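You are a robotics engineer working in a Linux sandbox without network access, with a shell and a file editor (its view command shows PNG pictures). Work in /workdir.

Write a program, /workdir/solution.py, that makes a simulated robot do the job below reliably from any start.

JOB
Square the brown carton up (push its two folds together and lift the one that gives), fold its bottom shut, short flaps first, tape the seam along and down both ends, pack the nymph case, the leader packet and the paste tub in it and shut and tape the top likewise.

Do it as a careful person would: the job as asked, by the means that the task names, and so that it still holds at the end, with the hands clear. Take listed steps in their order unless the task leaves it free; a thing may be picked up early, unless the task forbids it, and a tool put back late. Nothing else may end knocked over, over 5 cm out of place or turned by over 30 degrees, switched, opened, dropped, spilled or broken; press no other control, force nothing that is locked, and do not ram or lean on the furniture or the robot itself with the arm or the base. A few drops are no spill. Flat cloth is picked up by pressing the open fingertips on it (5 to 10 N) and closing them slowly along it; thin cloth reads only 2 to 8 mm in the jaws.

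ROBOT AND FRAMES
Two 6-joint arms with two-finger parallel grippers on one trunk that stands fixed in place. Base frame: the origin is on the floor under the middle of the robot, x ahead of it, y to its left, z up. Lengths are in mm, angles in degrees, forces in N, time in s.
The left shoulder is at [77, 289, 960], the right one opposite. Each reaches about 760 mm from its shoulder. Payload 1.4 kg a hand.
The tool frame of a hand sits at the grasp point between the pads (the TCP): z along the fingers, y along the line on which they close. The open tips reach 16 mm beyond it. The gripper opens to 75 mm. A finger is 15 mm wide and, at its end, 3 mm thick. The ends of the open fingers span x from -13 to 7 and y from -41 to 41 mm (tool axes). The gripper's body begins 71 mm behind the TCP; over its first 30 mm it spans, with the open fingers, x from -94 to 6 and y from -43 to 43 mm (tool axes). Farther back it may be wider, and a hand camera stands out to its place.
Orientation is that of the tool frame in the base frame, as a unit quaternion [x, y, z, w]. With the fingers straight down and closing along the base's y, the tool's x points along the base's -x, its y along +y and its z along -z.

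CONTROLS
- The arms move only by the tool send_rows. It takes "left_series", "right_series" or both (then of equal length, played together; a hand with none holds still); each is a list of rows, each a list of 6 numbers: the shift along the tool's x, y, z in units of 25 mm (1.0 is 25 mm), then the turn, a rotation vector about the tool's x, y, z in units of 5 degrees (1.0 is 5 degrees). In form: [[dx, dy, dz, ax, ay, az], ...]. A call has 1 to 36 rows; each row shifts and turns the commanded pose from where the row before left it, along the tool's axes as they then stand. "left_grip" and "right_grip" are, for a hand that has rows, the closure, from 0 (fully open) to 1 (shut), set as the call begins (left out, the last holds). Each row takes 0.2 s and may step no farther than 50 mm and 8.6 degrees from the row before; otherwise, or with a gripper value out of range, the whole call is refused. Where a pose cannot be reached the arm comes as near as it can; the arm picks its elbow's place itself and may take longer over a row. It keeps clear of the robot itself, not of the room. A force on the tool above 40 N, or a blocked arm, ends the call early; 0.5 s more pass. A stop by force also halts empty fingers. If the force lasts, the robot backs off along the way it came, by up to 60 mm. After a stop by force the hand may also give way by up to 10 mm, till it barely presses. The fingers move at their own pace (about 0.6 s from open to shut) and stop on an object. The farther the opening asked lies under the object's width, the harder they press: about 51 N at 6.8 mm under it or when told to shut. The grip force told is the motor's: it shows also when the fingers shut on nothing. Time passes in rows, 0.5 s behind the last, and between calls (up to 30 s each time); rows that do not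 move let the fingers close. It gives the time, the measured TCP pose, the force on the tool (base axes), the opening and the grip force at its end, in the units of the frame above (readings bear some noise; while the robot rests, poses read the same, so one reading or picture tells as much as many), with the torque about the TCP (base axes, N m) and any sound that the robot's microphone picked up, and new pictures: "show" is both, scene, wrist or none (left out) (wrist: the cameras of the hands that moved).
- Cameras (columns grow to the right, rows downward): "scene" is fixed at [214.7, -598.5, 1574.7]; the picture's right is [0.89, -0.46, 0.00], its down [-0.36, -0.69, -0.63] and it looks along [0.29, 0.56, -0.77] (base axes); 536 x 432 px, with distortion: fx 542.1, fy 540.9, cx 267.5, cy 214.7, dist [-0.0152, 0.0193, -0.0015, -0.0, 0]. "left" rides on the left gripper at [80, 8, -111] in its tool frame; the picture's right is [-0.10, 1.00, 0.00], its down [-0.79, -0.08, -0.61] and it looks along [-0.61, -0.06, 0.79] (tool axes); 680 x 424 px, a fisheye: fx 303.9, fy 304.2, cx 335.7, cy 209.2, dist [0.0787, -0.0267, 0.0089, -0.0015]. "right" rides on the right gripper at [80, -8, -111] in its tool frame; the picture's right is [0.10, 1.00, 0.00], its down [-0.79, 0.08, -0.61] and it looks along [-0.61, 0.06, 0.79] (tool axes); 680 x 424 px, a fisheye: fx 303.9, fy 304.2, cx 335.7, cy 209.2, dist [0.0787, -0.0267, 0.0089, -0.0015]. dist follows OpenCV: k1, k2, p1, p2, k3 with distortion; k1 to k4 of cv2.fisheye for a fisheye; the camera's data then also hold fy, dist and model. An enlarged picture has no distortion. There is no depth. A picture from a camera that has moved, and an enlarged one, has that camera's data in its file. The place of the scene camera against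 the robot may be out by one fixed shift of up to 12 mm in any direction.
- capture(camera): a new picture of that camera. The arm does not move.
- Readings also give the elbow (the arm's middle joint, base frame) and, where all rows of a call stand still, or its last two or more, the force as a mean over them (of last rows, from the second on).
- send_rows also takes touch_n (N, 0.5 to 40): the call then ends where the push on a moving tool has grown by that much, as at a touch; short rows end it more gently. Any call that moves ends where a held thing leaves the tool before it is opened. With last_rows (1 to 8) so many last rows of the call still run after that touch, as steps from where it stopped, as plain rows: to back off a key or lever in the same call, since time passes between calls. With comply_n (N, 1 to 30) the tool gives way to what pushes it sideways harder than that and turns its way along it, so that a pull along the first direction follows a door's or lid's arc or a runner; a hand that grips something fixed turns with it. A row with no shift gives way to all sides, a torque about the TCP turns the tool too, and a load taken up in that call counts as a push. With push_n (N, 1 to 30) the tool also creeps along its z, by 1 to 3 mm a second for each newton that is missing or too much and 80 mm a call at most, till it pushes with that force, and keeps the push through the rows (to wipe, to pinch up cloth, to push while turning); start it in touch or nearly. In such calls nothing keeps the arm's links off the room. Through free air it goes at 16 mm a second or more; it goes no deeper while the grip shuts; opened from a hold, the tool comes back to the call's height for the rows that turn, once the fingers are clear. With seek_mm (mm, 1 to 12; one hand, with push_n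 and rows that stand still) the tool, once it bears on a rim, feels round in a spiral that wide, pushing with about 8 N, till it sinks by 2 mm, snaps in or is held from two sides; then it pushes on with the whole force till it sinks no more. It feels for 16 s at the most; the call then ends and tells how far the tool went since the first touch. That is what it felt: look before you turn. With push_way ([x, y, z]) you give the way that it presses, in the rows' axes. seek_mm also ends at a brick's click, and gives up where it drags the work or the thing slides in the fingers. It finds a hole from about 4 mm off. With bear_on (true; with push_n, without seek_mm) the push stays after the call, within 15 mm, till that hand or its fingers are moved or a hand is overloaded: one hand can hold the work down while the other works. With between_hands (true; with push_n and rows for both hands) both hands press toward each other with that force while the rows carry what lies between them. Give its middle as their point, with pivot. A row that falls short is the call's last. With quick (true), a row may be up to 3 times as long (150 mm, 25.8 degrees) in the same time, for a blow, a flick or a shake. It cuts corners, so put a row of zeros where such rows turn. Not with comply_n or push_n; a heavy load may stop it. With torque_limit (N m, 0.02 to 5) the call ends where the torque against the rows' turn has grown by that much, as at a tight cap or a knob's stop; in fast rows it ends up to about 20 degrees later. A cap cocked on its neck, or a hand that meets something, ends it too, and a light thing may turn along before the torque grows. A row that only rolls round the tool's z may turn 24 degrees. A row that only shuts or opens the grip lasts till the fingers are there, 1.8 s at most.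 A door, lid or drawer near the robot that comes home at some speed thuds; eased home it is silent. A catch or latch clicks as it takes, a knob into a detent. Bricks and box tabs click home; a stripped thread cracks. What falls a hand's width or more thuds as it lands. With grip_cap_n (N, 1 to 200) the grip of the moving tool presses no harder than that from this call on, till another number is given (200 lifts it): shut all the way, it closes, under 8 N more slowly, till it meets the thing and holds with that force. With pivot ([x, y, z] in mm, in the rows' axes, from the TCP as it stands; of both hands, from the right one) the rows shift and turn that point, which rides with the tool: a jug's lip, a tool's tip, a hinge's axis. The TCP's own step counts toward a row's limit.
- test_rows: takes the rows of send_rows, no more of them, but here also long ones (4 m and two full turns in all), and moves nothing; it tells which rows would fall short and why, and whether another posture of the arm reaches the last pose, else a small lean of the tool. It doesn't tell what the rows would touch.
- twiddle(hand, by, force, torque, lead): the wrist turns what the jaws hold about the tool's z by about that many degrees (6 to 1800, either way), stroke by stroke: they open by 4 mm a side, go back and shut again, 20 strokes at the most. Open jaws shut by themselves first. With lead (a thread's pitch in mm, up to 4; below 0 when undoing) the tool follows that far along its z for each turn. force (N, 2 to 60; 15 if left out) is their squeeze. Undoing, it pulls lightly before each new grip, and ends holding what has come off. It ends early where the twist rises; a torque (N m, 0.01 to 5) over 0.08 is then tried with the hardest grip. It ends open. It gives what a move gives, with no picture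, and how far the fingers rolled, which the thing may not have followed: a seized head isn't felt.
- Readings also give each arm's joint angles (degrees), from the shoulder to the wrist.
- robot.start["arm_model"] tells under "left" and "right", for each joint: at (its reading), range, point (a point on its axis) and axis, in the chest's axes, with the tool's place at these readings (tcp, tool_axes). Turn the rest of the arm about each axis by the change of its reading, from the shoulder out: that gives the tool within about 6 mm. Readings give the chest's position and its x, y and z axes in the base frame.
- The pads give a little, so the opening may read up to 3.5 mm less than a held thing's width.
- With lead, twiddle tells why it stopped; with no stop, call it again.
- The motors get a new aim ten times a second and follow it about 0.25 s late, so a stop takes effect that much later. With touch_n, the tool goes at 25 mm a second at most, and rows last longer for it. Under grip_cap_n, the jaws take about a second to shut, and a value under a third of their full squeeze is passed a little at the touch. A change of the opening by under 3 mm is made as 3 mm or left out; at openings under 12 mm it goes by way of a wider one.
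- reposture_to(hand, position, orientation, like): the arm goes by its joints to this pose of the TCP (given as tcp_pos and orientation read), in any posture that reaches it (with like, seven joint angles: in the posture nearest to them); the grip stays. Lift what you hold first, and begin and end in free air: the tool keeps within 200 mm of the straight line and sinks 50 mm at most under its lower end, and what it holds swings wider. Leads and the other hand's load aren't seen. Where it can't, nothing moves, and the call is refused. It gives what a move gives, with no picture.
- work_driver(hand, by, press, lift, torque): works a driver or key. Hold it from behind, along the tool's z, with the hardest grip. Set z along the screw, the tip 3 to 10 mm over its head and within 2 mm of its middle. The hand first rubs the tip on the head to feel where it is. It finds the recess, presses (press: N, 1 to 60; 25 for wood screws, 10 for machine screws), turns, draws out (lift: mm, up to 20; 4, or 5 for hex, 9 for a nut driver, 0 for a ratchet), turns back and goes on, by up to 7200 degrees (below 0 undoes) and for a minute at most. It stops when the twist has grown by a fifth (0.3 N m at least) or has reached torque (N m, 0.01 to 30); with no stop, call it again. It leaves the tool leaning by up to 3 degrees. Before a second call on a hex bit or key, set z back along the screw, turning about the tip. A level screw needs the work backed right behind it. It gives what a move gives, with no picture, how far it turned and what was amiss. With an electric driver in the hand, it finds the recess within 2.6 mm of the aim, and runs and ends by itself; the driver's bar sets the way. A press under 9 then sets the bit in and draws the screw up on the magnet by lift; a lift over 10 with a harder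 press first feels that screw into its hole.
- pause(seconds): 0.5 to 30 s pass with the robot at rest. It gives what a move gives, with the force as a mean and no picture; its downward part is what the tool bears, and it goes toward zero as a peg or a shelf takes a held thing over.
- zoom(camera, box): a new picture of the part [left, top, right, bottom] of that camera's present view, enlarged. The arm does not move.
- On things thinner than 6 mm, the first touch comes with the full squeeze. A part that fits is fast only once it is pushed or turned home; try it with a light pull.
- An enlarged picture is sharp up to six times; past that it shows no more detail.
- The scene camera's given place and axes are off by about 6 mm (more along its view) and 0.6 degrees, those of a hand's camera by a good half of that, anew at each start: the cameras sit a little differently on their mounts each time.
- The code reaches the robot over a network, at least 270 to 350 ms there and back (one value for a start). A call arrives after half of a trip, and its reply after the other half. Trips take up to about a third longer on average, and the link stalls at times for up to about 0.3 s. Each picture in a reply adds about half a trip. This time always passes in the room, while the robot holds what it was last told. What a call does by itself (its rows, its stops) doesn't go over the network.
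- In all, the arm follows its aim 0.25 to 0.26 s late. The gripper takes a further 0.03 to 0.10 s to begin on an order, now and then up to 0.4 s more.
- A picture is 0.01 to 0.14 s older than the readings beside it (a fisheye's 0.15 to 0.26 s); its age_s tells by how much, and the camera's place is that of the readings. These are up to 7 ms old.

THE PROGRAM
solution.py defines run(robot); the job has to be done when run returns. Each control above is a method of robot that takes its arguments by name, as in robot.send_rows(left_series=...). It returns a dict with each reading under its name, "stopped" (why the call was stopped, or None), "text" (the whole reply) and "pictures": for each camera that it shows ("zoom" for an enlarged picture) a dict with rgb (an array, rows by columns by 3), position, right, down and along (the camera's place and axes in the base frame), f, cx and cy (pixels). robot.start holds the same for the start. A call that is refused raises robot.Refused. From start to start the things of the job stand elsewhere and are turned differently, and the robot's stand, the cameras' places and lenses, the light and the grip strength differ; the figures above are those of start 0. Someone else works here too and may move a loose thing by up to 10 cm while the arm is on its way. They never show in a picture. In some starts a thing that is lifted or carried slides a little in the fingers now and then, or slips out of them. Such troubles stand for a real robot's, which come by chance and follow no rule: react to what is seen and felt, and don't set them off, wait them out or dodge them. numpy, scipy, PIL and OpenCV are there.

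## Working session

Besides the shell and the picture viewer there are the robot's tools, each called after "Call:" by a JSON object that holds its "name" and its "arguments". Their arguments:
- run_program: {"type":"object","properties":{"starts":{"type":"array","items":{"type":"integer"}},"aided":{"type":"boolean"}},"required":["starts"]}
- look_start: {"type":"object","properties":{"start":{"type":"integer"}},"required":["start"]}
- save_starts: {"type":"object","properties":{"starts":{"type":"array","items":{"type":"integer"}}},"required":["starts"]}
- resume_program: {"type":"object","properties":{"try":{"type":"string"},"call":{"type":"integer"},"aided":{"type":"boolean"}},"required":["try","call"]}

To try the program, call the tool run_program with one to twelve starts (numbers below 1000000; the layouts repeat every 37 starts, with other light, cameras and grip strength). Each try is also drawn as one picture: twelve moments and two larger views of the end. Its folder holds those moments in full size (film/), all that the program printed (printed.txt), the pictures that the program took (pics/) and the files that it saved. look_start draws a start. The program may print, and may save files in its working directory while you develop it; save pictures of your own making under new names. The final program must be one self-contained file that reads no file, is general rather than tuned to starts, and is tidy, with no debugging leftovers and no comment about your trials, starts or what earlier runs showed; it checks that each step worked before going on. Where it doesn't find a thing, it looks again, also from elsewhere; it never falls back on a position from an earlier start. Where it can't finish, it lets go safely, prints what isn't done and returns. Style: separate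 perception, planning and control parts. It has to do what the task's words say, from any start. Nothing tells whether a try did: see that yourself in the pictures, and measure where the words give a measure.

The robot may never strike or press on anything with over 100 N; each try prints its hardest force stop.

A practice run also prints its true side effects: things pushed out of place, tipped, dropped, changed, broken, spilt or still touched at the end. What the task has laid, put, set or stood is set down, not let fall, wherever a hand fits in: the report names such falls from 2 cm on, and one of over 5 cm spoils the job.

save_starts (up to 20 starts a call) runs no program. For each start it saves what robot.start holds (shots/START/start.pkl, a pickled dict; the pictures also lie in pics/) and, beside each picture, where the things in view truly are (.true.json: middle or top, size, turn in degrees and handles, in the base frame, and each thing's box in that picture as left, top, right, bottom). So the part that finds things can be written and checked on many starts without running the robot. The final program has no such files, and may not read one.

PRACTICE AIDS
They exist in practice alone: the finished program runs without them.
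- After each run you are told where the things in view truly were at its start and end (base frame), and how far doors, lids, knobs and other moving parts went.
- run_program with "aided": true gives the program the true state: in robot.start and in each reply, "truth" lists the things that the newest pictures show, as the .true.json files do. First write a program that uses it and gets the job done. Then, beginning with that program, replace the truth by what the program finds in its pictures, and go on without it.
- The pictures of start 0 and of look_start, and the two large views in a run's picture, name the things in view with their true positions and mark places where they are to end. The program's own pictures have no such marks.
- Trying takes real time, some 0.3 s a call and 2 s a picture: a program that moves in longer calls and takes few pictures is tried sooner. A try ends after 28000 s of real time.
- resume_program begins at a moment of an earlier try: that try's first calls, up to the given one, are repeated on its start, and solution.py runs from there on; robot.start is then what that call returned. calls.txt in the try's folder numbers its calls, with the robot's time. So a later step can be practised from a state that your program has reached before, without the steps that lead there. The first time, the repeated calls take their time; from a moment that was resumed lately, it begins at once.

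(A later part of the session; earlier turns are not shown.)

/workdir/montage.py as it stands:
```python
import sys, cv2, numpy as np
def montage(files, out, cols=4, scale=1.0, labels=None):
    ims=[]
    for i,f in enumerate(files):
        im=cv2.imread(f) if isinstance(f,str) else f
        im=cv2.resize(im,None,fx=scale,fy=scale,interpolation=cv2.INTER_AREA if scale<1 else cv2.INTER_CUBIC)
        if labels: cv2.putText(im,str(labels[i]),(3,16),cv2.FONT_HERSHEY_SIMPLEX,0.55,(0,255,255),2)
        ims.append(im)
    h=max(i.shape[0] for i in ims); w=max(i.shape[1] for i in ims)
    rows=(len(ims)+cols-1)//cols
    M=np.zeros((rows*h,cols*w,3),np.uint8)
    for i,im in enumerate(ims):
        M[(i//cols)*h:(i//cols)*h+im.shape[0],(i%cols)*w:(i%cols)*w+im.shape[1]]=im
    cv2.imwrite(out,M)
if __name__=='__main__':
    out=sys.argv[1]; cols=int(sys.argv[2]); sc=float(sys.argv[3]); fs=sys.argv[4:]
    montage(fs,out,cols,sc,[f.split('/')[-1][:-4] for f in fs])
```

Call:
{"name": "run_program", "arguments": {"starts": [373,221], "aided": true}}

```text
start 373: the program ran to its end; ended at 1405 s after 595 calls; force stops 0; side effects: none; picture: runs/106_start373/film.png
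truly, at the start (base frame, mm): nymph case middle [582.0, -89.0, 743.0], turned 87.0 degrees; brown carton inside top [333.0, 317.0, 803.0], turned -79.0 degrees; leader packet middle [324.0, -5.0, 744.0], turned 12.0 degrees; paste tub middle [255.0, -86.0, 746.0], turned -126.0 degrees; spool nut middle [410.0, -455.0, 775.0], turned -90.0 degrees; reel spool middle [410.0, -455.0, 759.0], turned -130.0 degrees; reel frame middle [416.0, -455.0, 754.0], turned -90.0 degrees; scrap tray middle [410.0, -255.0, 741.0], turned -87.0 degrees; brown carton left bottom flap middle [290.0, 339.0, 738.0], turned to 0.0 degrees (shut 90.0, open 0.0); brown carton front bottom flap middle [292.0, 309.0, 732.0], turned to 0.0 degrees (shut 90.0, open 0.0); brown carton left wall middle [366.0, 354.0, 738.0], turned to 2.0 degrees (shut 90.0, open 0.0); brown carton left top flap middle [442.0, 370.0, 738.0], turned to 0.0 degrees (shut 90.0, open 0.0); brown carton back bottom flap middle [320.0, 172.0, 741.0], turned to 0.0 degrees (shut 90.0, open 0.0); brown carton front top flap middle [452.0, 341.0, 732.0], turned to 0.0 degrees (shut 90.0, open 0.0); brown carton back wall middle [399.0, 188.0, 741.0], turned to 178.0 degrees (shut 90.0, open 0.0); brown carton right bottom flap middle [329.0, 143.0, 734.0], turned to -0.0 degrees (shut 90.0, open 0.0)
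truly, at the end (base frame, mm): brown carton middle [313.0, 136.0, 777.0], turned 40.0 degrees; brown carton inside top [359.0, 81.0, 738.0], turned 40.0 degrees; spool nut middle [410.0, -455.0, 775.0], turned -90.0 degrees; reel spool middle [410.0, -455.0, 759.0], turned -130.0 degrees; reel frame middle [416.0, -455.0, 754.0], turned -90.0 degrees; brown carton front top flap middle [336.0, 108.0, 823.0], turned to 90.4 degrees (shut 90.0, open 0.0); scrap tray middle [410.0, -255.0, 741.0], turned -87.0 degrees; brown carton right top flap middle [413.0, 124.0, 819.0], turned to 90.5 degrees (shut 90.0, open 0.0); red tape gun middle [431.0, 530.0, 759.0], turned 0.0 degrees; brown carton right wall middle [440.0, 148.0, 777.0], turned to 87.2 degrees (shut 90.0, open 0.0); brown carton back top flap middle [387.0, 57.0, 823.0], turned to 90.4 degrees (shut 90.0, open 0.0); brown carton left top flap middle [309.0, 42.0, 817.0], turned to 92.6 degrees (shut 90.0, open 0.0); brown carton front bottom flap middle [336.0, 108.0, 732.0], turned to 90.0 degrees (shut 90.0, open 0.0); brook reel leaflet middle [649.0, -455.0, 863.0], turned -90.0 degrees; carton leaflet middle [631.0, 235.0, 863.0], turned -92.0 degrees; brown carton left wall middle [283.0, 18.0, 777.0], turned to 87.2 degrees (shut 90.0, open 0.0)
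truly, parts that move: brown carton left bottom flap turns from 90 (shut) to 0 (open) degrees: 0 at the start, 0 to 147.9 on the way, 89.7 at the end; brown carton front bottom flap turns from 90 (shut) to 0 (open) degrees: 0 at the start, -6.4 to 90.4 on the way, 90 at the end; brown carton left wall turns from 90 (shut) to 0 (open) degrees: 2 at the start, 2 to 135 on the way, 87.2 at the end; brown carton left top flap turns from 90 (shut) to 0 (open) degrees: 0 at the start, 0 to 153.1 on the way, 92.6 at the end; brown carton back bottom flap turns from 90 (shut) to 0 (open) degrees: 0 at the start, -16.6 to 90 on the way, 90 at the end; brown carton front top flap turns from 90 (shut) to 0 (open) degrees: 0 at the start, -11.9 to 90.4 on the way, 90.4 at the end; brown carton back wall turns from 90 (shut) to 0 (open) degrees: 178 at the start, 45 to 178 on the way, 92.8 at the end; brown carton right bottom flap turns from 90 (shut) to 0 (open) degrees: -0 at the start, -0 to 159.2 on the way, 93.4 at the end
The carton is packed, shut and taped at both ends.

start 221: the program ran to its end; ended at 1401 s after 618 calls; force stops 0; side effects: none; picture: runs/106_start221/film.png
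truly, at the start (base frame, mm): brown carton middle [480.0, 253.0, 732.0], turned -85.0 degrees; nymph case middle [711.0, -206.0, 743.0], turned -44.0 degrees; brown carton inside top [440.0, 249.0, 803.0], turned -85.0 degrees; leader packet middle [480.0, -164.0, 744.0], turned 118.0 degrees; paste tub middle [412.0, -42.0, 746.0], turned -14.0 degrees; spool nut middle [560.0, -505.0, 775.0], turned -90.0 degrees; reel spool middle [560.0, -505.0, 759.0], turned -130.0 degrees; brown carton left bottom flap middle [400.0, 276.0, 738.0], turned to 0.0 degrees (shut 90.0, open 0.0); brown carton front bottom flap middle [399.0, 246.0, 732.0], turned to 0.0 degrees (shut 90.0, open 0.0); reel frame middle [566.0, -505.0, 754.0], turned -90.0 degrees; brown carton back bottom flap middle [410.0, 106.0, 741.0], turned to 0.0 degrees (shut 90.0, open 0.0); brown carton left wall middle [477.0, 283.0, 738.0], turned to 2.0 degrees (shut 90.0, open 0.0); brown carton right bottom flap middle [417.0, 77.0, 734.0], turned to -0.0 degrees (shut 90.0, open 0.0); scrap tray middle [560.0, -305.0, 741.0], turned -87.0 degrees; brown carton back wall middle [491.0, 113.0, 741.0], turned to 178.0 degrees (shut 90.0, open 0.0); brown carton right wall middle [494.0, 83.0, 734.0], turned to 2.0 degrees (shut 90.0, open 0.0)
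truly, at the end (base frame, mm): brown carton middle [407.0, 77.0, 777.0], turned 29.0 degrees; brown carton inside top [442.0, 15.0, 738.0], turned 29.0 degrees; scrap tray middle [560.0, -305.0, 741.0], turned -87.0 degrees; reel spool middle [560.0, -505.0, 759.0], turned -130.0 degrees; brown carton front top flap middle [424.0, 46.0, 823.0], turned to 90.4 degrees (shut 90.0, open 0.0); reel frame middle [566.0, -505.0, 754.0], turned -90.0 degrees; red tape gun middle [572.0, 495.0, 759.0], turned 2.0 degrees; brown carton left wall middle [356.0, -34.0, 777.0], turned to 87.2 degrees (shut 90.0, open 0.0); brown carton left top flap middle [386.0, -15.0, 815.0], turned to 96.0 degrees (shut 90.0, open 0.0)
truly, parts that move: brown carton left bottom flap turns from 90 (shut) to 0 (open) degrees: 0 at the start, 0 to 154.6 on the way, 89.8 at the end; brown carton front bottom flap turns from 90 (shut) to 0 (open) degrees: 0 at the start, -6.5 to 90.4 on the way, 90 at the end; brown carton back bottom flap turns from 90 (shut) to 0 (open) degrees: 0 at the start, -19.2 to 90.1 on the way, 90 at the end; brown carton left wall turns from 90 (shut) to 0 (open) degrees: 2 at the start, 2 to 135 on the way, 87.2 at the end; brown carton right bottom flap turns from 90 (shut) to 0 (open) degrees: -0 at the start, -0 to 145.6 on the way, 89.7 at the end; brown carton back wall turns from 90 (shut) to 0 (open) degrees: 178 at the start, 45 to 178 on the way, 92.8 at the end; brown carton right wall turns from 90 (shut) to 0 (open) degrees: 2 at the start, 2 to 135 on the way, 87.2 at the end; brown carton left top flap turns from 90 (shut) to 0 (open) degrees: 0 at the start, 0 to 158.7 on the way, 96 at the end
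The carton is packed, shut and taped at both ends.
```

Call:
{"name": "run_program", "arguments": {"starts": [384,385,387,388,390,391,392,394,395,396]}}

```text
start 384: the program ran to its end; ended at 1311 s after 553 calls; force stops 0; side effects: none; picture: runs/107_start384/film.png
truly, at the start (base frame, mm): brown carton middle [427.0, 113.0, 732.0], turned -83.0 degrees; nymph case middle [611.0, -216.0, 743.0], turned 90.0 degrees; brown carton inside top [388.0, 108.0, 803.0], turned -83.0 degrees; leader packet middle [507.0, -206.0, 744.0], turned -164.0 degrees; paste tub middle [393.0, -212.0, 746.0], turned -110.0 degrees; brown carton left bottom flap middle [347.0, 133.0, 738.0], turned to 0.0 degrees (shut 90.0, open 0.0); brown carton front bottom flap middle [346.0, 103.0, 732.0], turned to 0.0 degrees (shut 90.0, open 0.0); brown carton left wall middle [423.0, 143.0, 738.0], turned to 2.0 degrees (shut 90.0, open 0.0); brown carton back bottom flap middle [364.0, -36.0, 741.0], turned to 0.0 degrees (shut 90.0, open 0.0); brown carton back wall middle [444.0, -26.0, 741.0], turned to 178.0 degrees (shut 90.0, open 0.0); brown carton left top flap middle [500.0, 152.0, 738.0], turned to 0.0 degrees (shut 90.0, open 0.0); brown carton right bottom flap middle [371.0, -66.0, 734.0], turned to -0.0 degrees (shut 90.0, open 0.0); brown carton front top flap middle [508.0, 123.0, 732.0], turned to 0.0 degrees (shut 90.0, open 0.0); brown carton right wall middle [448.0, -56.0, 734.0], turned to 2.0 degrees (shut 90.0, open 0.0); spool nut middle [460.0, -605.0, 775.0], turned -90.0 degrees; scrap tray middle [460.0, -405.0, 741.0], turned -87.0 degrees
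truly, at the end (base frame, mm): brown carton middle [345.0, 94.0, 777.0], turned 34.0 degrees; scrap tray middle [460.0, -405.0, 741.0], turned -87.0 degrees; red tape gun middle [465.0, 384.0, 759.0], turned -12.0 degrees; spool nut middle [460.0, -605.0, 775.0], turned -90.0 degrees; brown carton front top flap middle [364.0, 65.0, 823.0], turned to 90.5 degrees (shut 90.0, open 0.0); reel spool middle [460.0, -605.0, 759.0], turned -130.0 degrees; brown carton right top flap middle [443.0, 72.0, 818.0], turned to 91.8 degrees (shut 90.0, open 0.0); reel frame middle [466.0, -605.0, 754.0], turned -90.0 degrees; brown carton right wall middle [472.0, 92.0, 777.0], turned to 87.6 degrees (shut 90.0, open 0.0); brown carton left top flap middle [331.0, 0.0, 815.0], turned to 96.4 degrees (shut 90.0, open 0.0); brown carton left wall middle [302.0, -20.0, 777.0], turned to 87.6 degrees (shut 90.0, open 0.0); brown carton front bottom flap middle [364.0, 65.0, 732.0], turned to 90.0 degrees (shut 90.0, open 0.0); brown carton back top flap middle [409.0, 8.0, 823.0], turned to 90.4 degrees (shut 90.0, open 0.0)
truly, parts that move: brown carton left bottom flap turns from 90 (shut) to 0 (open) degrees: 0 at the start, 0 to 148.7 on the way, 89.7 at the end; brown carton front bottom flap turns from 90 (shut) to 0 (open) degrees: 0 at the start, -2.9 to 90.4 on the way, 90 at the end; brown carton left wall turns from 90 (shut) to 0 (open) degrees: 2 at the start, 2 to 135 on the way, 87.6 at the end; brown carton back bottom flap turns from 90 (shut) to 0 (open) degrees: 0 at the start, -17.6 to 90 on the way, 90 at the end; brown carton back wall turns from 90 (shut) to 0 (open) degrees: 178 at the start, 45 to 178 on the way, 92.4 at the end; brown carton left top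 flap turns from 90 (shut) to 0 (open) degrees: 0 at the start, 0 to 159 on the way, 96.4 at the end; brown carton right bottom flap turns from 90 (shut) to 0 (open) degrees: -0 at the start, -0 to 150.1 on the way, 89.7 at the end; brown carton front top flap turns from 90 (shut) to 0 (open) degrees: 0 at the start, -11.4 to 90.5 on the way, 90.5 at the end
The carton is packed, shut and taped at both ends.

start 385: the program ran to its end; ended at 1327 s after 589 calls; force stops 0; side effects: none; picture: runs/107_start385/film.png
truly, at the start (base frame, mm): brown carton middle [492.0, 241.0, 732.0], turned -100.0 degrees; nymph case middle [559.0, -139.0, 743.0], turned -163.0 degrees; brown carton inside top [453.0, 248.0, 803.0], turned -100.0 degrees; leader packet middle [442.0, -168.0, 744.0], turned 12.0 degrees; paste tub middle [422.0, -41.0, 746.0], turned -67.0 degrees; spool nut middle [510.0, -505.0, 775.0], turned -90.0 degrees; reel spool middle [510.0, -505.0, 759.0], turned -130.0 degrees; reel frame middle [516.0, -505.0, 754.0], turned -90.0 degrees; scrap tray middle [510.0, -305.0, 741.0], turned -87.0 degrees; brown carton front bottom flap middle [412.0, 255.0, 732.0], turned to 0.0 degrees (shut 90.0, open 0.0); brown carton left bottom flap middle [421.0, 284.0, 738.0], turned to 0.0 degrees (shut 90.0, open 0.0); brown carton back bottom flap middle [387.0, 118.0, 741.0], turned to 0.0 degrees (shut 90.0, open 0.0); brown carton right bottom flap middle [386.0, 87.0, 734.0], turned to -0.0 degrees (shut 90.0, open 0.0); brown carton left wall middle [498.0, 270.0, 738.0], turned to 2.0 degrees (shut 90.0, open 0.0); brown carton back wall middle [467.0, 103.0, 741.0], turned to 178.0 degrees (shut 90.0, open 0.0); brown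 carton right wall middle [462.0, 73.0, 734.0], turned to 2.0 degrees (shut 90.0, open 0.0)
truly, at the end (base frame, mm): brown carton middle [376.0, 90.0, 777.0], turned 32.0 degrees; brown carton inside top [414.0, 28.0, 738.0], turned 32.0 degrees; spool nut middle [510.0, -505.0, 775.0], turned -90.0 degrees; red tape gun middle [490.0, 484.0, 759.0], turned 5.0 degrees; reel spool middle [510.0, -505.0, 759.0], turned -130.0 degrees; scrap tray middle [510.0, -305.0, 741.0], turned -87.0 degrees; reel frame middle [516.0, -505.0, 754.0], turned -90.0 degrees; brown carton front top flap middle [395.0, 59.0, 823.0], turned to 90.4 degrees (shut 90.0, open 0.0); brown carton right top flap middle [467.0, 63.0, 817.0], turned to 94.2 degrees (shut 90.0, open 0.0); brown carton left top flap middle [355.0, -9.0, 815.0], turned to 96.1 degrees (shut 90.0, open 0.0); brown carton left wall middle [324.0, -27.0, 777.0], turned to 92.4 degrees (shut 90.0, open 0.0)
truly, parts that move: brown carton front bottom flap turns from 90 (shut) to 0 (open) degrees: 0 at the start, -6.2 to 90.6 on the way, 90 at the end; brown carton left bottom flap turns from 90 (shut) to 0 (open) degrees: 0 at the start, 0 to 156.3 on the way, 89.8 at the end; brown carton back bottom flap turns from 90 (shut) to 0 (open) degrees: 0 at the start, -18.3 to 90.1 on the way, 90 at the end; brown carton right bottom flap turns from 90 (shut) to 0 (open) degrees: -0 at the start, -0 to 154.6 on the way, 90.8 at the end; brown carton left wall turns from 90 (shut) to 0 (open) degrees: 2 at the start, 2 to 135 on the way, 92.4 at the end; brown carton back wall turns from 90 (shut) to 0 (open) degrees: 178 at the start, 45 to 178 on the way, 87.6 at the end; brown carton right wall turns from 90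 (shut) to 0 (open) degrees: 2 at the start, 2 to 135 on the way, 92.4 at the end; brown carton back top flap turns from 90 (shut) to 0 (open) degrees: 0 at the start, -12.5 to 90.2 on the way, 90.2 at the end
The carton is packed, shut and taped at both ends.

start 387: the program ran to its end; ended at 1299 s after 570 calls; force stops 0; side effects: none; picture: runs/107_start387/film.png
truly, at the start (base frame, mm): brown carton middle [389.0, 40.0, 732.0], turned 87.0 degrees; nymph case middle [508.0, -248.0, 743.0], turned -73.0 degrees; brown carton inside top [428.0, 38.0, 803.0], turned 87.0 degrees; leader packet middle [371.0, -201.0, 744.0], turned 71.0 degrees; paste tub middle [310.0, -293.0, 746.0], turned -174.0 degrees; brown carton left top flap middle [310.0, 14.0, 738.0], turned to 0.0 degrees (shut 90.0, open 0.0); brown carton front top flap middle [308.0, 44.0, 732.0], turned to 0.0 degrees (shut 90.0, open 0.0); brown carton left wall middle [387.0, 10.0, 738.0], turned to 2.0 degrees (shut 90.0, open 0.0); brown carton back top flap middle [315.0, 184.0, 741.0], turned to 0.0 degrees (shut 90.0, open 0.0); scrap tray middle [460.0, -405.0, 741.0], turned -87.0 degrees; brown carton right top flap middle [320.0, 214.0, 734.0], turned to -0.0 degrees (shut 90.0, open 0.0); brown carton back wall middle [396.0, 180.0, 741.0], turned to 178.0 degrees (shut 90.0, open 0.0); brown carton left bottom flap middle [465.0, 6.0, 738.0], turned to 0.0 degrees (shut 90.0, open 0.0); brown carton front bottom flap middle [470.0, 36.0, 732.0], turned to 0.0 degrees (shut 90.0, open 0.0); brown carton right wall middle [398.0, 210.0, 734.0], turned to 2.0 degrees (shut 90.0, open 0.0); brown carton back bottom flap middle [477.0, 175.0, 741.0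], turned to 0.0 degrees (shut 90.0, open 0.0)
truly, at the end (base frame, mm): brown carton middle [316.0, 102.0, 777.0], turned 37.0 degrees; scrap tray middle [460.0, -405.0, 741.0], turned -87.0 degrees; red tape gun middle [498.0, 359.0, 759.0], turned -1.0 degrees; brown carton front top flap middle [337.0, 74.0, 823.0], turned to 90.5 degrees (shut 90.0, open 0.0); spool nut middle [460.0, -605.0, 775.0], turned -90.0 degrees; brown carton right top flap middle [415.0, 86.0, 818.0], turned to 92.2 degrees (shut 90.0, open 0.0); reel spool middle [460.0, -605.0, 759.0], turned -130.0 degrees; brown carton right wall middle [443.0, 108.0, 777.0], turned to 87.6 degrees (shut 90.0, open 0.0); reel frame middle [466.0, -605.0, 754.0], turned -90.0 degrees; brown carton back top flap middle [385.0, 20.0, 823.0], turned to 90.4 degrees (shut 90.0, open 0.0); brown carton front bottom flap middle [337.0, 74.0, 732.0], turned to 90.1 degrees (shut 90.0, open 0.0); brown carton left top flap middle [307.0, 8.0, 815.0], turned to 97.3 degrees (shut 90.0, open 0.0); brown carton left wall middle [280.0, -15.0, 777.0], turned to 87.6 degrees (shut 90.0, open 0.0)
truly, parts that move: brown carton left top flap turns from 90 (shut) to 0 (open) degrees: 0 at the start, -0.3 to 160.5 on the way, 97.3 at the end; brown carton front top flap turns from 90 (shut) to 0 (open) degrees: 0 at the start, -12.2 to 90.6 on the way, 90.5 at the end; brown carton left wall turns from 90 (shut) to 0 (open) degrees: 2 at the start, 2 to 135 on the way, 87.6 at the end; brown carton back top flap turns from 90 (shut) to 0 (open) degrees: 0 at the start, -12.6 to 90.4 on the way, 90.4 at the end; brown carton right top flap turns from 90 (shut) to 0 (open) degrees: -0 at the start, -1.1 to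 149.7 on the way, 92.2 at the end; brown carton back wall turns from 90 (shut) to 0 (open) degrees: 178 at the start, 45 to 178 on the way, 92.4 at the end; brown carton left bottom flap turns from 90 (shut) to 0 (open) degrees: 0 at the start, 0 to 149.1 on the way, 89.7 at the end; brown carton front bottom flap turns from 90 (shut) to 0 (open) degrees: 0 at the start, -2.6 to 90.4 on the way, 90.1 at the end
The carton is packed, shut and taped at both ends.

start 388: the program ran to its end; ended at 1229 s after 542 calls; force stops 0; side effects: none; picture: runs/107_start388/film.png
truly, at the start (base frame, mm): brown carton middle [380.0, 105.0, 732.0], turned -86.0 degrees; nymph case middle [532.0, -246.0, 743.0], turned -132.0 degrees; brown carton inside top [340.0, 103.0, 803.0], turned -86.0 degrees; leader packet middle [309.0, -317.0, 744.0], turned -77.0 degrees; paste tub middle [360.0, -214.0, 746.0], turned 132.0 degrees; brown carton left bottom flap middle [300.0, 130.0, 738.0], turned to 0.0 degrees (shut 90.0, open 0.0); brown carton front bottom flap middle [298.0, 100.0, 732.0], turned to 0.0 degrees (shut 90.0, open 0.0); brown carton back bottom flap middle [308.0, -40.0, 741.0], turned to 0.0 degrees (shut 90.0, open 0.0); brown carton back wall middle [389.0, -34.0, 741.0], turned to 178.0 degrees (shut 90.0, open 0.0); brown carton left wall middle [378.0, 135.0, 738.0], turned to 2.0 degrees (shut 90.0, open 0.0); brown carton back top flap middle [470.0, -29.0, 741.0], turned to 0.0 degrees (shut 90.0, open 0.0); brown carton left top flap middle [455.0, 140.0, 738.0], turned to 0.0 degrees (shut 90.0, open 0.0); brown carton front top flap middle [461.0, 111.0, 732.0], turned to 0.0 degrees (shut 90.0, open 0.0); scrap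 tray middle [460.0, -455.0, 741.0], turned -87.0 degrees; carton leaflet middle [699.0, 10.0, 863.0], turned -90.0 degrees; red tape gun middle [536.0, 331.0, 759.0], turned 4.0 degrees
truly, at the end (base frame, mm): brown carton middle [353.0, 96.0, 777.0], turned 34.0 degrees; scrap tray middle [460.0, -455.0, 741.0], turned -87.0 degrees; brown carton front top flap middle [374.0, 67.0, 823.0], turned to 90.3 degrees (shut 90.0, open 0.0); red tape gun middle [544.0, 326.0, 759.0], turned 0.0 degrees; brown carton right top flap middle [451.0, 75.0, 818.0], turned to 92.1 degrees (shut 90.0, open 0.0); spool nut middle [460.0, -655.0, 775.0], turned -90.0 degrees; brown carton right wall middle [480.0, 96.0, 777.0], turned to 88.4 degrees (shut 90.0, open 0.0); reel spool middle [460.0, -655.0, 759.0], turned -130.0 degrees; brown carton left top flap middle [341.0, 2.0, 819.0], turned to 90.0 degrees (shut 90.0, open 0.0); brown carton front bottom flap middle [374.0, 67.0, 732.0], turned to 90.0 degrees (shut 90.0, open 0.0); brown carton left wall middle [312.0, -20.0, 777.0], turned to 88.4 degrees (shut 90.0, open 0.0); reel frame middle [466.0, -655.0, 754.0], turned -90.0 degrees; brown carton back top flap middle [418.0, 10.0, 823.0], turned to 90.3 degrees (shut 90.0, open 0.0)
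truly, parts that move: brown carton left bottom flap turns from 90 (shut) to 0 (open) degrees: 0 at the start, 0 to 153.5 on the way, 90 at the end; brown carton front bottom flap turns from 90 (shut) to 0 (open) degrees: 0 at the start, -3.7 to 90.5 on the way, 90 at the end; brown carton back bottom flap turns from 90 (shut) to 0 (open) degrees: 0 at the start, -14.8 to 90.3 on the way, 90 at the end; brown carton back wall turns from 90 (shut) to 0 (open) degrees: 178 at the start, 45 to 178 on the way, 91.6 at the end; brown carton left wall turns from 90 (shut) to 0 (open) degrees: 2 at the start, 2 to 135 on the way, 88.4 at the end; brown carton back top flap turns from 90 (shut) to 0 (open) degrees: 0 at the start, -12 to 90.3 on the way, 90.3 at the end; brown carton left top flap turns from 90 (shut) to 0 (open) degrees: 0 at the start, 0 to 148.2 on the way, 90 at the end; brown carton front top flap turns from 90 (shut) to 0 (open) degrees: 0 at the start, -12 to 90.4 on the way, 90.3 at the end
The carton is packed, shut and taped at both ends.

start 390: the program ran to its end; ended at 1184 s after 529 calls; force stops 0; side effects: none; picture: runs/107_start390/film.png
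truly, at the start (base frame, mm): brown carton middle [435.0, 180.0, 732.0], turned -90.0 degrees; nymph case middle [571.0, -183.0, 743.0], turned -118.0 degrees; brown carton inside top [395.0, 180.0, 803.0], turned -90.0 degrees; leader packet middle [448.0, -245.0, 744.0], turned -86.0 degrees; paste tub middle [355.0, -228.0, 746.0], turned 38.0 degrees; brown carton left bottom flap middle [358.0, 210.0, 738.0], turned to 0.0 degrees (shut 90.0, open 0.0); brown carton left wall middle [435.0, 210.0, 738.0], turned to 2.0 degrees (shut 90.0, open 0.0); brown carton front bottom flap middle [354.0, 180.0, 732.0], turned to 0.0 degrees (shut 90.0, open 0.0); brown carton left top flap middle [512.0, 210.0, 738.0], turned to 0.0 degrees (shut 90.0, open 0.0); brown carton front top flap middle [516.0, 180.0, 732.0], turned to 0.0 degrees (shut 90.0, open 0.0); brown carton back bottom flap middle [354.0, 40.0, 741.0], turned to 0.0 degrees (shut 90.0, open 0.0); brown carton back wall middle [435.0, 40.0, 741.0], turned to 178.0 degrees (shut 90.0, open 0.0); brown carton right bottom flap middle [358.0, 10.0, 734.0], turned to -0.0 degrees (shut 90.0, open 0.0); brown carton right wall middle [435.0, 10.0, 734.0], turned to 2.0 degrees (shut 90.0, open 0.0); brown carton back top flap middle [516.0, 40.0, 741.0], turned to 0.0 degrees (shut 90.0, open 0.0); red tape gun middle [454.0, 415.0, 759.0], turned 0.0 degrees
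truly, at the end (base frame, mm): brown carton middle [348.0, 95.0, 777.0], turned 33.0 degrees; red tape gun middle [447.0, 413.0, 759.0], turned -1.0 degrees; scrap tray middle [460.0, -355.0, 741.0], turned -87.0 degrees; spool nut middle [460.0, -555.0, 775.0], turned -90.0 degrees; reel spool middle [460.0, -555.0, 759.0], turned -130.0 degrees; reel frame middle [466.0, -555.0, 754.0], turned -90.0 degrees; brown carton front top flap middle [367.0, 65.0, 823.0], turned to 90.3 degrees (shut 90.0, open 0.0); brown carton right top flap middle [446.0, 70.0, 818.0], turned to 92.3 degrees (shut 90.0, open 0.0); brown carton right wall middle [475.0, 91.0, 777.0], turned to 87.6 degrees (shut 90.0, open 0.0); brown carton left top flap middle [333.0, 1.0, 818.0], turned to 91.4 degrees (shut 90.0, open 0.0); brown carton left wall middle [303.0, -19.0, 777.0], turned to 87.6 degrees (shut 90.0, open 0.0); brown carton front bottom flap middle [367.0, 65.0, 732.0], turned to 90.0 degrees (shut 90.0, open 0.0)
truly, parts that move: brown carton left bottom flap turns from 90 (shut) to 0 (open) degrees: 0 at the start, 0 to 156.2 on the way, 89.9 at the end; brown carton left wall turns from 90 (shut) to 0 (open) degrees: 2 at the start, 2 to 135 on the way, 87.6 at the end; brown carton front bottom flap turns from 90 (shut) to 0 (open) degrees: 0 at the start, -7.2 to 90.5 on the way, 90 at the end; brown carton left top flap turns from 90 (shut) to 0 (open) degrees: 0 at the start, 0 to 151.1 on the way, 91.4 at the end; brown carton front top flap turns from 90 (shut) to 0 (open) degrees: 0 at the start, -10.8 to 90.4 on the way, 90.3 at the end; brown carton back bottom flap turns from 90 (shut) to 0 (open) degrees: 0 at the start, -19.7 to 90.4 on the way, 90 at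 the end; brown carton back wall turns from 90 (shut) to 0 (open) degrees: 178 at the start, 45 to 178 on the way, 92.4 at the end; brown carton right bottom flap turns from 90 (shut) to 0 (open) degrees: -0 at the start, -0 to 148.1 on the way, 89.7 at the end
The carton is packed, shut and taped at both ends.

start 391: the program ran to its end; ended at 1333 s after 591 calls; force stops 0; side effects: none; picture: runs/107_start391/film.png
truly, at the start (base frame, mm): brown carton middle [431.0, 277.0, 732.0], turned -80.0 degrees; nymph case middle [686.0, -155.0, 743.0], turned -20.0 degrees; brown carton inside top [392.0, 271.0, 803.0], turned -80.0 degrees; leader packet middle [506.0, -136.0, 744.0], turned -39.0 degrees; paste tub middle [448.0, 11.0, 746.0], turned 132.0 degrees; brown carton left bottom flap middle [349.0, 294.0, 738.0], turned to 0.0 degrees (shut 90.0, open 0.0); brown carton left wall middle [426.0, 307.0, 738.0], turned to 2.0 degrees (shut 90.0, open 0.0); brown carton front bottom flap middle [350.0, 264.0, 732.0], turned to 0.0 degrees (shut 90.0, open 0.0); brown carton left top flap middle [502.0, 320.0, 738.0], turned to 0.0 degrees (shut 90.0, open 0.0); brown carton front top flap middle [511.0, 291.0, 732.0], turned to 0.0 degrees (shut 90.0, open 0.0); brown carton back wall middle [454.0, 139.0, 741.0], turned to 178.0 degrees (shut 90.0, open 0.0); brown carton back bottom flap middle [374.0, 126.0, 741.0], turned to 0.0 degrees (shut 90.0, open 0.0); brown carton back top flap middle [534.0, 153.0, 741.0], turned to 0.0 degrees (shut 90.0, open 0.0); brown carton right bottom flap middle [383.0, 97.0, 734.0], turned to -0.0 degrees (shut 90.0, open 0.0); red tape gun middle [519.0, 481.0, 759.0], turned -7.0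 degrees; brown carton right top flap middle [535.0, 122.0, 734.0], turned to -0.0 degrees (shut 90.0, open 0.0)
truly, at the end (base frame, mm): brown carton middle [371.0, 77.0, 777.0], turned 30.0 degrees; brown carton inside top [407.0, 15.0, 738.0], turned 30.0 degrees; spool nut middle [510.0, -505.0, 775.0], turned -90.0 degrees; scrap tray middle [510.0, -305.0, 741.0], turned -87.0 degrees; reel spool middle [510.0, -505.0, 759.0], turned -130.0 degrees; red tape gun middle [515.0, 477.0, 759.0], turned -9.0 degrees; reel frame middle [516.0, -505.0, 754.0], turned -90.0 degrees; brown carton front top flap middle [389.0, 46.0, 823.0], turned to 90.4 degrees (shut 90.0, open 0.0); brown carton left top flap middle [352.0, -16.0, 816.0], turned to 95.5 degrees (shut 90.0, open 0.0); brown carton left wall middle [322.0, -35.0, 777.0], turned to 87.3 degrees (shut 90.0, open 0.0); brown carton back top flap middle [431.0, -13.0, 823.0], turned to 90.4 degrees (shut 90.0, open 0.0); brown carton right top flap middle [468.0, 48.0, 816.0], turned to 94.3 degrees (shut 90.0, open 0.0); brown carton back wall middle [449.0, -44.0, 777.0], turned to 92.7 degrees (shut 90.0, open 0.0)
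truly, parts that move: brown carton left bottom flap turns from 90 (shut) to 0 (open) degrees: 0 at the start, 0 to 154.5 on the way, 90.5 at the end; brown carton left wall turns from 90 (shut) to 0 (open) degrees: 2 at the start, 2 to 135 on the way, 87.3 at the end; brown carton front bottom flap turns from 90 (shut) to 0 (open) degrees: 0 at the start, -2.5 to 90.5 on the way, 90 at the end; brown carton left top flap turns from 90 (shut) to 0 (open) degrees: 0 at the start, 0 to 157.3 on the way, 95.5 at the end; brown carton front top flap turns from 90 (shut) to 0 (open) degrees: 0 at the start, -11.3 to 90.5 on the way, 90.4 at the end; brown carton back wall turns from 90 (shut) to 0 (open) degrees: 178 at the start, 45 to 178 on the way, 92.7 at the end; brown carton back bottom flap turns from 90 (shut) to 0 (open) degrees: 0 at the start, -21.8 to 90.3 on the way, 90 at the end; brown carton back top flap turns from 90 (shut) to 0 (open) degrees: 0 at the start, -11.4 to 90.5 on the way, 90.4 at the end
The carton is packed, shut and taped at both ends.

start 392: the program ran to its end; ended at 1315 s after 586 calls; force stops 0; side effects: none; picture: runs/107_start392/film.png
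truly, at the start (base frame, mm): brown carton middle [443.0, 298.0, 732.0], turned -105.0 degrees; nymph case middle [711.0, -124.0, 743.0], turned 111.0 degrees; brown carton inside top [405.0, 308.0, 803.0], turned -105.0 degrees; leader packet middle [546.0, -87.0, 744.0], turned -126.0 degrees; paste tub middle [410.0, -60.0, 746.0], turned 59.0 degrees; spool nut middle [510.0, -455.0, 775.0], turned -90.0 degrees; reel spool middle [510.0, -455.0, 759.0], turned -130.0 degrees; reel frame middle [516.0, -455.0, 754.0], turned -90.0 degrees; brown carton back bottom flap middle [328.0, 185.0, 741.0], turned to 0.0 degrees (shut 90.0, open 0.0); brown carton front bottom flap middle [365.0, 320.0, 732.0], turned to 0.0 degrees (shut 90.0, open 0.0); brown carton left bottom flap middle [377.0, 348.0, 738.0], turned to 0.0 degrees (shut 90.0, open 0.0); brown carton right bottom flap middle [324.0, 155.0, 734.0], turned to -0.0 degrees (shut 90.0, open 0.0); scrap tray middle [510.0, -255.0, 741.0], turned -87.0 degrees; brown carton back wall middle [406.0, 163.0, 741.0], turned to 178.0 degrees (shut 90.0, open 0.0); brown carton left wall middle [451.0, 327.0, 738.0], turned to 2.0 degrees (shut 90.0, open 0.0); brown carton right wall middle [398.0, 134.0, 734.0], turned to 2.0 degrees (shut 90.0, open 0.0)
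truly, at the end (base frame, mm): brown carton middle [374.0, 86.0, 777.0], turned 32.0 degrees; spool nut middle [510.0, -455.0, 775.0], turned -90.0 degrees; reel spool middle [510.0, -455.0, 759.0], turned -130.0 degrees; reel frame middle [516.0, -455.0, 754.0], turned -90.0 degrees; red tape gun middle [495.0, 518.0, 759.0], turned 6.0 degrees; scrap tray middle [510.0, -255.0, 741.0], turned -87.0 degrees; brown carton front top flap middle [393.0, 56.0, 823.0], turned to 90.4 degrees (shut 90.0, open 0.0); brown carton right top flap middle [471.0, 61.0, 818.0], turned to 91.2 degrees (shut 90.0, open 0.0); brown carton left top flap middle [358.0, -7.0, 816.0], turned to 95.3 degrees (shut 90.0, open 0.0); brown carton left wall middle [328.0, -27.0, 777.0], turned to 87.4 degrees (shut 90.0, open 0.0)
truly, parts that move: brown carton back bottom flap turns from 90 (shut) to 0 (open) degrees: 0 at the start, -16.2 to 90 on the way, 90 at the end; brown carton front bottom flap turns from 90 (shut) to 0 (open) degrees: 0 at the start, -7.9 to 90.5 on the way, 90 at the end; brown carton left bottom flap turns from 90 (shut) to 0 (open) degrees: 0 at the start, 0 to 154.5 on the way, 90.8 at the end; brown carton right bottom flap turns from 90 (shut) to 0 (open) degrees: -0 at the start, -0 to 148.9 on the way, 89.7 at the end; brown carton back wall turns from 90 (shut) to 0 (open) degrees: 178 at the start, 45 to 178 on the way, 92.6 at the end; brown carton left wall turns from 90 (shut) to 0 (open) degrees: 2 at the start, 2 to 135 on the way, 87.4 at the end; brown carton right wall turns from 90 (shut) to 0 (open) degrees: 2 at the start, 2 to 135 on the way, 87.4 at the end; brown carton left top flap turns from 90 (shut) to 0 (open) degrees: 0 at the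 start, 0 to 156.9 on the way, 95.3 at the end
The carton is packed, shut and taped at both ends.

start 394: the program ran to its end; ended at 1276 s after 553 calls; force stops 0; side effects: none; picture: runs/107_start394/film.png
truly, at the start (base frame, mm): brown carton middle [485.0, 230.0, 732.0], turned -90.0 degrees; nymph case middle [506.0, -148.0, 743.0], turned 86.0 degrees; brown carton inside top [445.0, 230.0, 803.0], turned -90.0 degrees; leader packet middle [334.0, -43.0, 744.0], turned 86.0 degrees; paste tub middle [403.0, -85.0, 746.0], turned 93.0 degrees; brown carton left bottom flap middle [408.0, 260.0, 738.0], turned to 0.0 degrees (shut 90.0, open 0.0); brown carton front bottom flap middle [404.0, 230.0, 732.0], turned to 0.0 degrees (shut 90.0, open 0.0); brown carton back bottom flap middle [404.0, 90.0, 741.0], turned to 0.0 degrees (shut 90.0, open 0.0); brown carton left wall middle [485.0, 260.0, 738.0], turned to 2.0 degrees (shut 90.0, open 0.0); brown carton right bottom flap middle [408.0, 60.0, 734.0], turned to -0.0 degrees (shut 90.0, open 0.0); spool nut middle [510.0, -505.0, 775.0], turned -90.0 degrees; brown carton back wall middle [485.0, 90.0, 741.0], turned to 178.0 degrees (shut 90.0, open 0.0); reel spool middle [510.0, -505.0, 759.0], turned -130.0 degrees; brown carton right wall middle [485.0, 60.0, 734.0], turned to 2.0 degrees (shut 90.0, open 0.0); brown carton left top flap middle [562.0, 260.0, 738.0], turned to 0.0 degrees (shut 90.0, open 0.0); reel frame middle [516.0, -505.0, 754.0], turned -90.0 degrees
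truly, at the end (base frame, mm): brown carton middle [364.0, 88.0, 777.0], turned 33.0 degrees; brown carton inside top [402.0, 28.0, 738.0], turned 33.0 degrees; spool nut middle [510.0, -505.0, 775.0], turned -90.0 degrees; reel spool middle [510.0, -505.0, 759.0], turned -130.0 degrees; scrap tray middle [510.0, -305.0, 741.0], turned -87.0 degrees; red tape gun middle [507.0, 464.0, 759.0], turned 0.0 degrees; reel frame middle [516.0, -505.0, 754.0], turned -90.0 degrees; brown carton front top flap middle [383.0, 58.0, 823.0], turned to 90.5 degrees (shut 90.0, open 0.0); brown carton right top flap middle [461.0, 64.0, 818.0], turned to 91.8 degrees (shut 90.0, open 0.0); brown carton left top flap middle [348.0, -6.0, 816.0], turned to 95.4 degrees (shut 90.0, open 0.0); brown carton left wall middle [319.0, -26.0, 777.0], turned to 87.9 degrees (shut 90.0, open 0.0); brown carton right wall middle [490.0, 84.0, 777.0], turned to 87.9 degrees (shut 90.0, open 0.0)
truly, parts that move: brown carton left bottom flap turns from 90 (shut) to 0 (open) degrees: 0 at the start, 0 to 155 on the way, 89.7 at the end; brown carton front bottom flap turns from 90 (shut) to 0 (open) degrees: 0 at the start, -4 to 90.5 on the way, 90 at the end; brown carton back bottom flap turns from 90 (shut) to 0 (open) degrees: 0 at the start, -15.8 to 90.4 on the way, 90 at the end; brown carton left wall turns from 90 (shut) to 0 (open) degrees: 2 at the start, 2 to 135 on the way, 87.9 at the end; brown carton right bottom flap turns from 90 (shut) to 0 (open) degrees: -0 at the start, -0 to 152.4 on the way, 89.8 at the end; brown carton back wall turns from 90 (shut) to 0 (open) degrees: 178 at the start, 45 to 178 on the way, 92.1 at the end; brown carton right wall turns from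 90 (shut) to 0 (open) degrees: 2 at the start, 2 to 135 on the way, 87.9 at the end; brown carton left top flap turns from 90 (shut) to 0 (open) degrees: 0 at the start, 0 to 157.6 on the way, 95.4 at the end
The carton is packed, shut and taped at both ends.

start 395: the program ran to its end; ended at 1308 s after 553 calls; force stops 0; side effects: none; picture: runs/107_start395/film.png
truly, at the start (base frame, mm): brown carton middle [429.0, 143.0, 732.0], turned -99.0 degrees; nymph case middle [605.0, -185.0, 743.0], turned 170.0 degrees; brown carton inside top [390.0, 149.0, 803.0], turned -99.0 degrees; leader packet middle [456.0, -186.0, 744.0], turned 73.0 degrees; paste tub middle [334.0, -205.0, 746.0], turned -86.0 degrees; brown carton left bottom flap middle [357.0, 185.0, 738.0], turned to 0.0 degrees (shut 90.0, open 0.0); brown carton front bottom flap middle [349.0, 156.0, 732.0], turned to 0.0 degrees (shut 90.0, open 0.0); brown carton left wall middle [434.0, 173.0, 738.0], turned to 2.0 degrees (shut 90.0, open 0.0); brown carton back bottom flap middle [327.0, 17.0, 741.0], turned to 0.0 degrees (shut 90.0, open 0.0); brown carton back wall middle [408.0, 5.0, 741.0], turned to 178.0 degrees (shut 90.0, open 0.0); brown carton back top flap middle [488.0, -8.0, 741.0], turned to 0.0 degrees (shut 90.0, open 0.0); brown carton left top flap middle [510.0, 161.0, 738.0], turned to 0.0 degrees (shut 90.0, open 0.0); brown carton front top flap middle [509.0, 131.0, 732.0], turned to 0.0 degrees (shut 90.0, open 0.0); scrap tray middle [460.0, -355.0, 741.0], turned -87.0 degrees; carton leaflet middle [677.0, 127.0, 863.0], turned -90.0 degrees; red tape gun middle [518.0, 437.0, 759.0], turned -6.0 degrees
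truly, at the end (base frame, mm): brown carton middle [326.0, 96.0, 777.0], turned 36.0 degrees; brown carton inside top [368.0, 38.0, 738.0], turned 36.0 degrees; scrap tray middle [460.0, -355.0, 741.0], turned -87.0 degrees; spool nut middle [460.0, -555.0, 775.0], turned -90.0 degrees; reel spool middle [460.0, -555.0, 759.0], turned -130.0 degrees; reel frame middle [466.0, -555.0, 754.0], turned -90.0 degrees; brown carton front top flap middle [347.0, 67.0, 823.0], turned to 90.5 degrees (shut 90.0, open 0.0); red tape gun middle [525.0, 439.0, 759.0], turned -3.0 degrees; brown carton right top flap middle [425.0, 78.0, 818.0], turned to 92.4 degrees (shut 90.0, open 0.0); brown carton right wall middle [453.0, 100.0, 777.0], turned to 87.6 degrees (shut 90.0, open 0.0); brown carton front bottom flap middle [347.0, 67.0, 732.0], turned to 90.0 degrees (shut 90.0, open 0.0); brown carton left top flap middle [316.0, 2.0, 814.0], turned to 97.9 degrees (shut 90.0, open 0.0); brown carton left wall middle [288.0, -20.0, 777.0], turned to 87.6 degrees (shut 90.0, open 0.0); brown carton back top flap middle [394.0, 12.0, 823.0], turned to 90.4 degrees (shut 90.0, open 0.0)
truly, parts that move: brown carton left bottom flap turns from 90 (shut) to 0 (open) degrees: 0 at the start, 0 to 151.3 on the way, 89.7 at the end; brown carton front bottom flap turns from 90 (shut) to 0 (open) degrees: 0 at the start, -5.3 to 90.4 on the way, 90 at the end; brown carton left wall turns from 90 (shut) to 0 (open) degrees: 2 at the start, 2 to 135 on the way, 87.6 at the end; brown carton back bottom flap turns from 90 (shut) to 0 (open) degrees: 0 at the start, -17.8 to 90.1 on the way, 90 at the end; brown carton back wall turns from 90 (shut) to 0 (open) degrees: 178 at the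 start, 45 to 178 on the way, 92.4 at the end; brown carton back top flap turns from 90 (shut) to 0 (open) degrees: 0 at the start, -13.3 to 90.4 on the way, 90.4 at the end; brown carton left top flap turns from 90 (shut) to 0 (open) degrees: 0 at the start, 0 to 161.3 on the way, 97.9 at the end; brown carton front top flap turns from 90 (shut) to 0 (open) degrees: 0 at the start, -13.1 to 90.6 on the way, 90.5 at the end
The carton is packed, shut and taped at both ends.

start 396: the program ran to its end; ended at 1247 s after 532 calls; force stops 0; side effects: none; picture: runs/107_start396/film.png
truly, at the start (base frame, mm): brown carton middle [416.0, 115.0, 732.0], turned -83.0 degrees; nymph case middle [660.0, -217.0, 743.0], turned 66.0 degrees; brown carton inside top [377.0, 110.0, 803.0], turned -83.0 degrees; leader packet middle [418.0, -204.0, 744.0], turned 77.0 degrees; paste tub middle [337.0, -246.0, 746.0], turned 31.0 degrees; brown carton back bottom flap middle [354.0, -34.0, 741.0], turned to 0.0 degrees (shut 90.0, open 0.0); brown carton left bottom flap middle [336.0, 135.0, 738.0], turned to 0.0 degrees (shut 90.0, open 0.0); brown carton front bottom flap middle [336.0, 105.0, 732.0], turned to 0.0 degrees (shut 90.0, open 0.0); brown carton back wall middle [434.0, -24.0, 741.0], turned to 178.0 degrees (shut 90.0, open 0.0); brown carton left wall middle [412.0, 145.0, 738.0], turned to 2.0 degrees (shut 90.0, open 0.0); brown carton left top flap middle [489.0, 155.0, 738.0], turned to 0.0 degrees (shut 90.0, open 0.0); brown carton front top flap middle [497.0, 126.0, 732.0], turned to 0.0 degrees (shut 90.0, open 0.0); brown carton back top flap middle [515.0, -13.0, 741.0], turned to 0.0 degrees (shut 90.0, open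 0.0); scrap tray middle [460.0, -355.0, 741.0], turned -87.0 degrees; carton leaflet middle [690.0, 105.0, 863.0], turned -90.0 degrees
truly, at the end (base frame, mm): brown carton middle [335.0, 97.0, 777.0], turned 37.0 degrees; brown carton inside top [378.0, 40.0, 738.0], turned 37.0 degrees; scrap tray middle [460.0, -355.0, 741.0], turned -87.0 degrees; spool nut middle [460.0, -555.0, 775.0], turned -90.0 degrees; reel spool middle [460.0, -555.0, 759.0], turned -130.0 degrees; red tape gun middle [518.0, 442.0, 759.0], turned -7.0 degrees; brown carton front top flap middle [357.0, 69.0, 823.0], turned to 90.4 degrees (shut 90.0, open 0.0); reel frame middle [466.0, -555.0, 754.0], turned -90.0 degrees; brown carton right top flap middle [434.0, 80.0, 818.0], turned to 91.1 degrees (shut 90.0, open 0.0); brown carton right wall middle [462.0, 102.0, 777.0], turned to 87.7 degrees (shut 90.0, open 0.0); brown carton left top flap middle [326.0, 3.0, 816.0], turned to 94.6 degrees (shut 90.0, open 0.0); brown carton left wall middle [299.0, -20.0, 777.0], turned to 87.7 degrees (shut 90.0, open 0.0); brown carton front bottom flap middle [357.0, 69.0, 732.0], turned to 90.0 degrees (shut 90.0, open 0.0); brown carton back top flap middle [404.0, 14.0, 823.0], turned to 90.4 degrees (shut 90.0, open 0.0)
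truly, parts that move: brown carton back bottom flap turns from 90 (shut) to 0 (open) degrees: 0 at the start, -18.7 to 90 on the way, 90 at the end; brown carton left bottom flap turns from 90 (shut) to 0 (open) degrees: 0 at the start, 0 to 154.1 on the way, 89.7 at the end; brown carton front bottom flap turns from 90 (shut) to 0 (open) degrees: 0 at the start, -4.6 to 90.5 on the way, 90 at the end; brown carton back wall turns from 90 (shut) to 0 (open) degrees: 178 at the start, 45 to 178 on the way, 92.3 at the end; brown carton left wall turns from 90 (shut) to 0 (open) degrees: 2 at the start, 2 to 135 on the way, 87.7 at the end; brown carton left top flap turns from 90 (shut) to 0 (open) degrees: 0 at the start, 0 to 156.3 on the way, 94.6 at the end; brown carton front top flap turns from 90 (shut) to 0 (open) degrees: 0 at the start, -10.9 to 90.5 on the way, 90.4 at the end; brown carton back top flap turns from 90 (shut) to 0 (open) degrees: 0 at the start, -11.2 to 90.4 on the way, 90.4 at the end
The carton is packed, shut and taped at both ends.
```

```bash
cd /workdir; ls runs | grep '^107' ; diff solution.py old/final_v4.py && echo same; F=""; for s in 384 385 387 388 390; do F="$F $(ls runs/107_start$s/pics/*.png | tail -6 | head -3 | tr '\n' ' ')"; done; python3 montage.py view/a.png 3 0.6 $F; F=""; for s in 391 392 394 395 396; do F="$F $(ls runs/107_start$s/pics/*.png | tail -6 | head -3 | tr '\n' ' ')"; done; python3 montage.py view/b.png 3 0.6 $F; ls runs/107_start384
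```

```text
107_start384
107_start385
107_start387
107_start388
107_start390
107_start391
107_start392
107_start394
107_start395
107_start396
same
calls.txt
film
film.png
pics
printed.txt
solution.py
```

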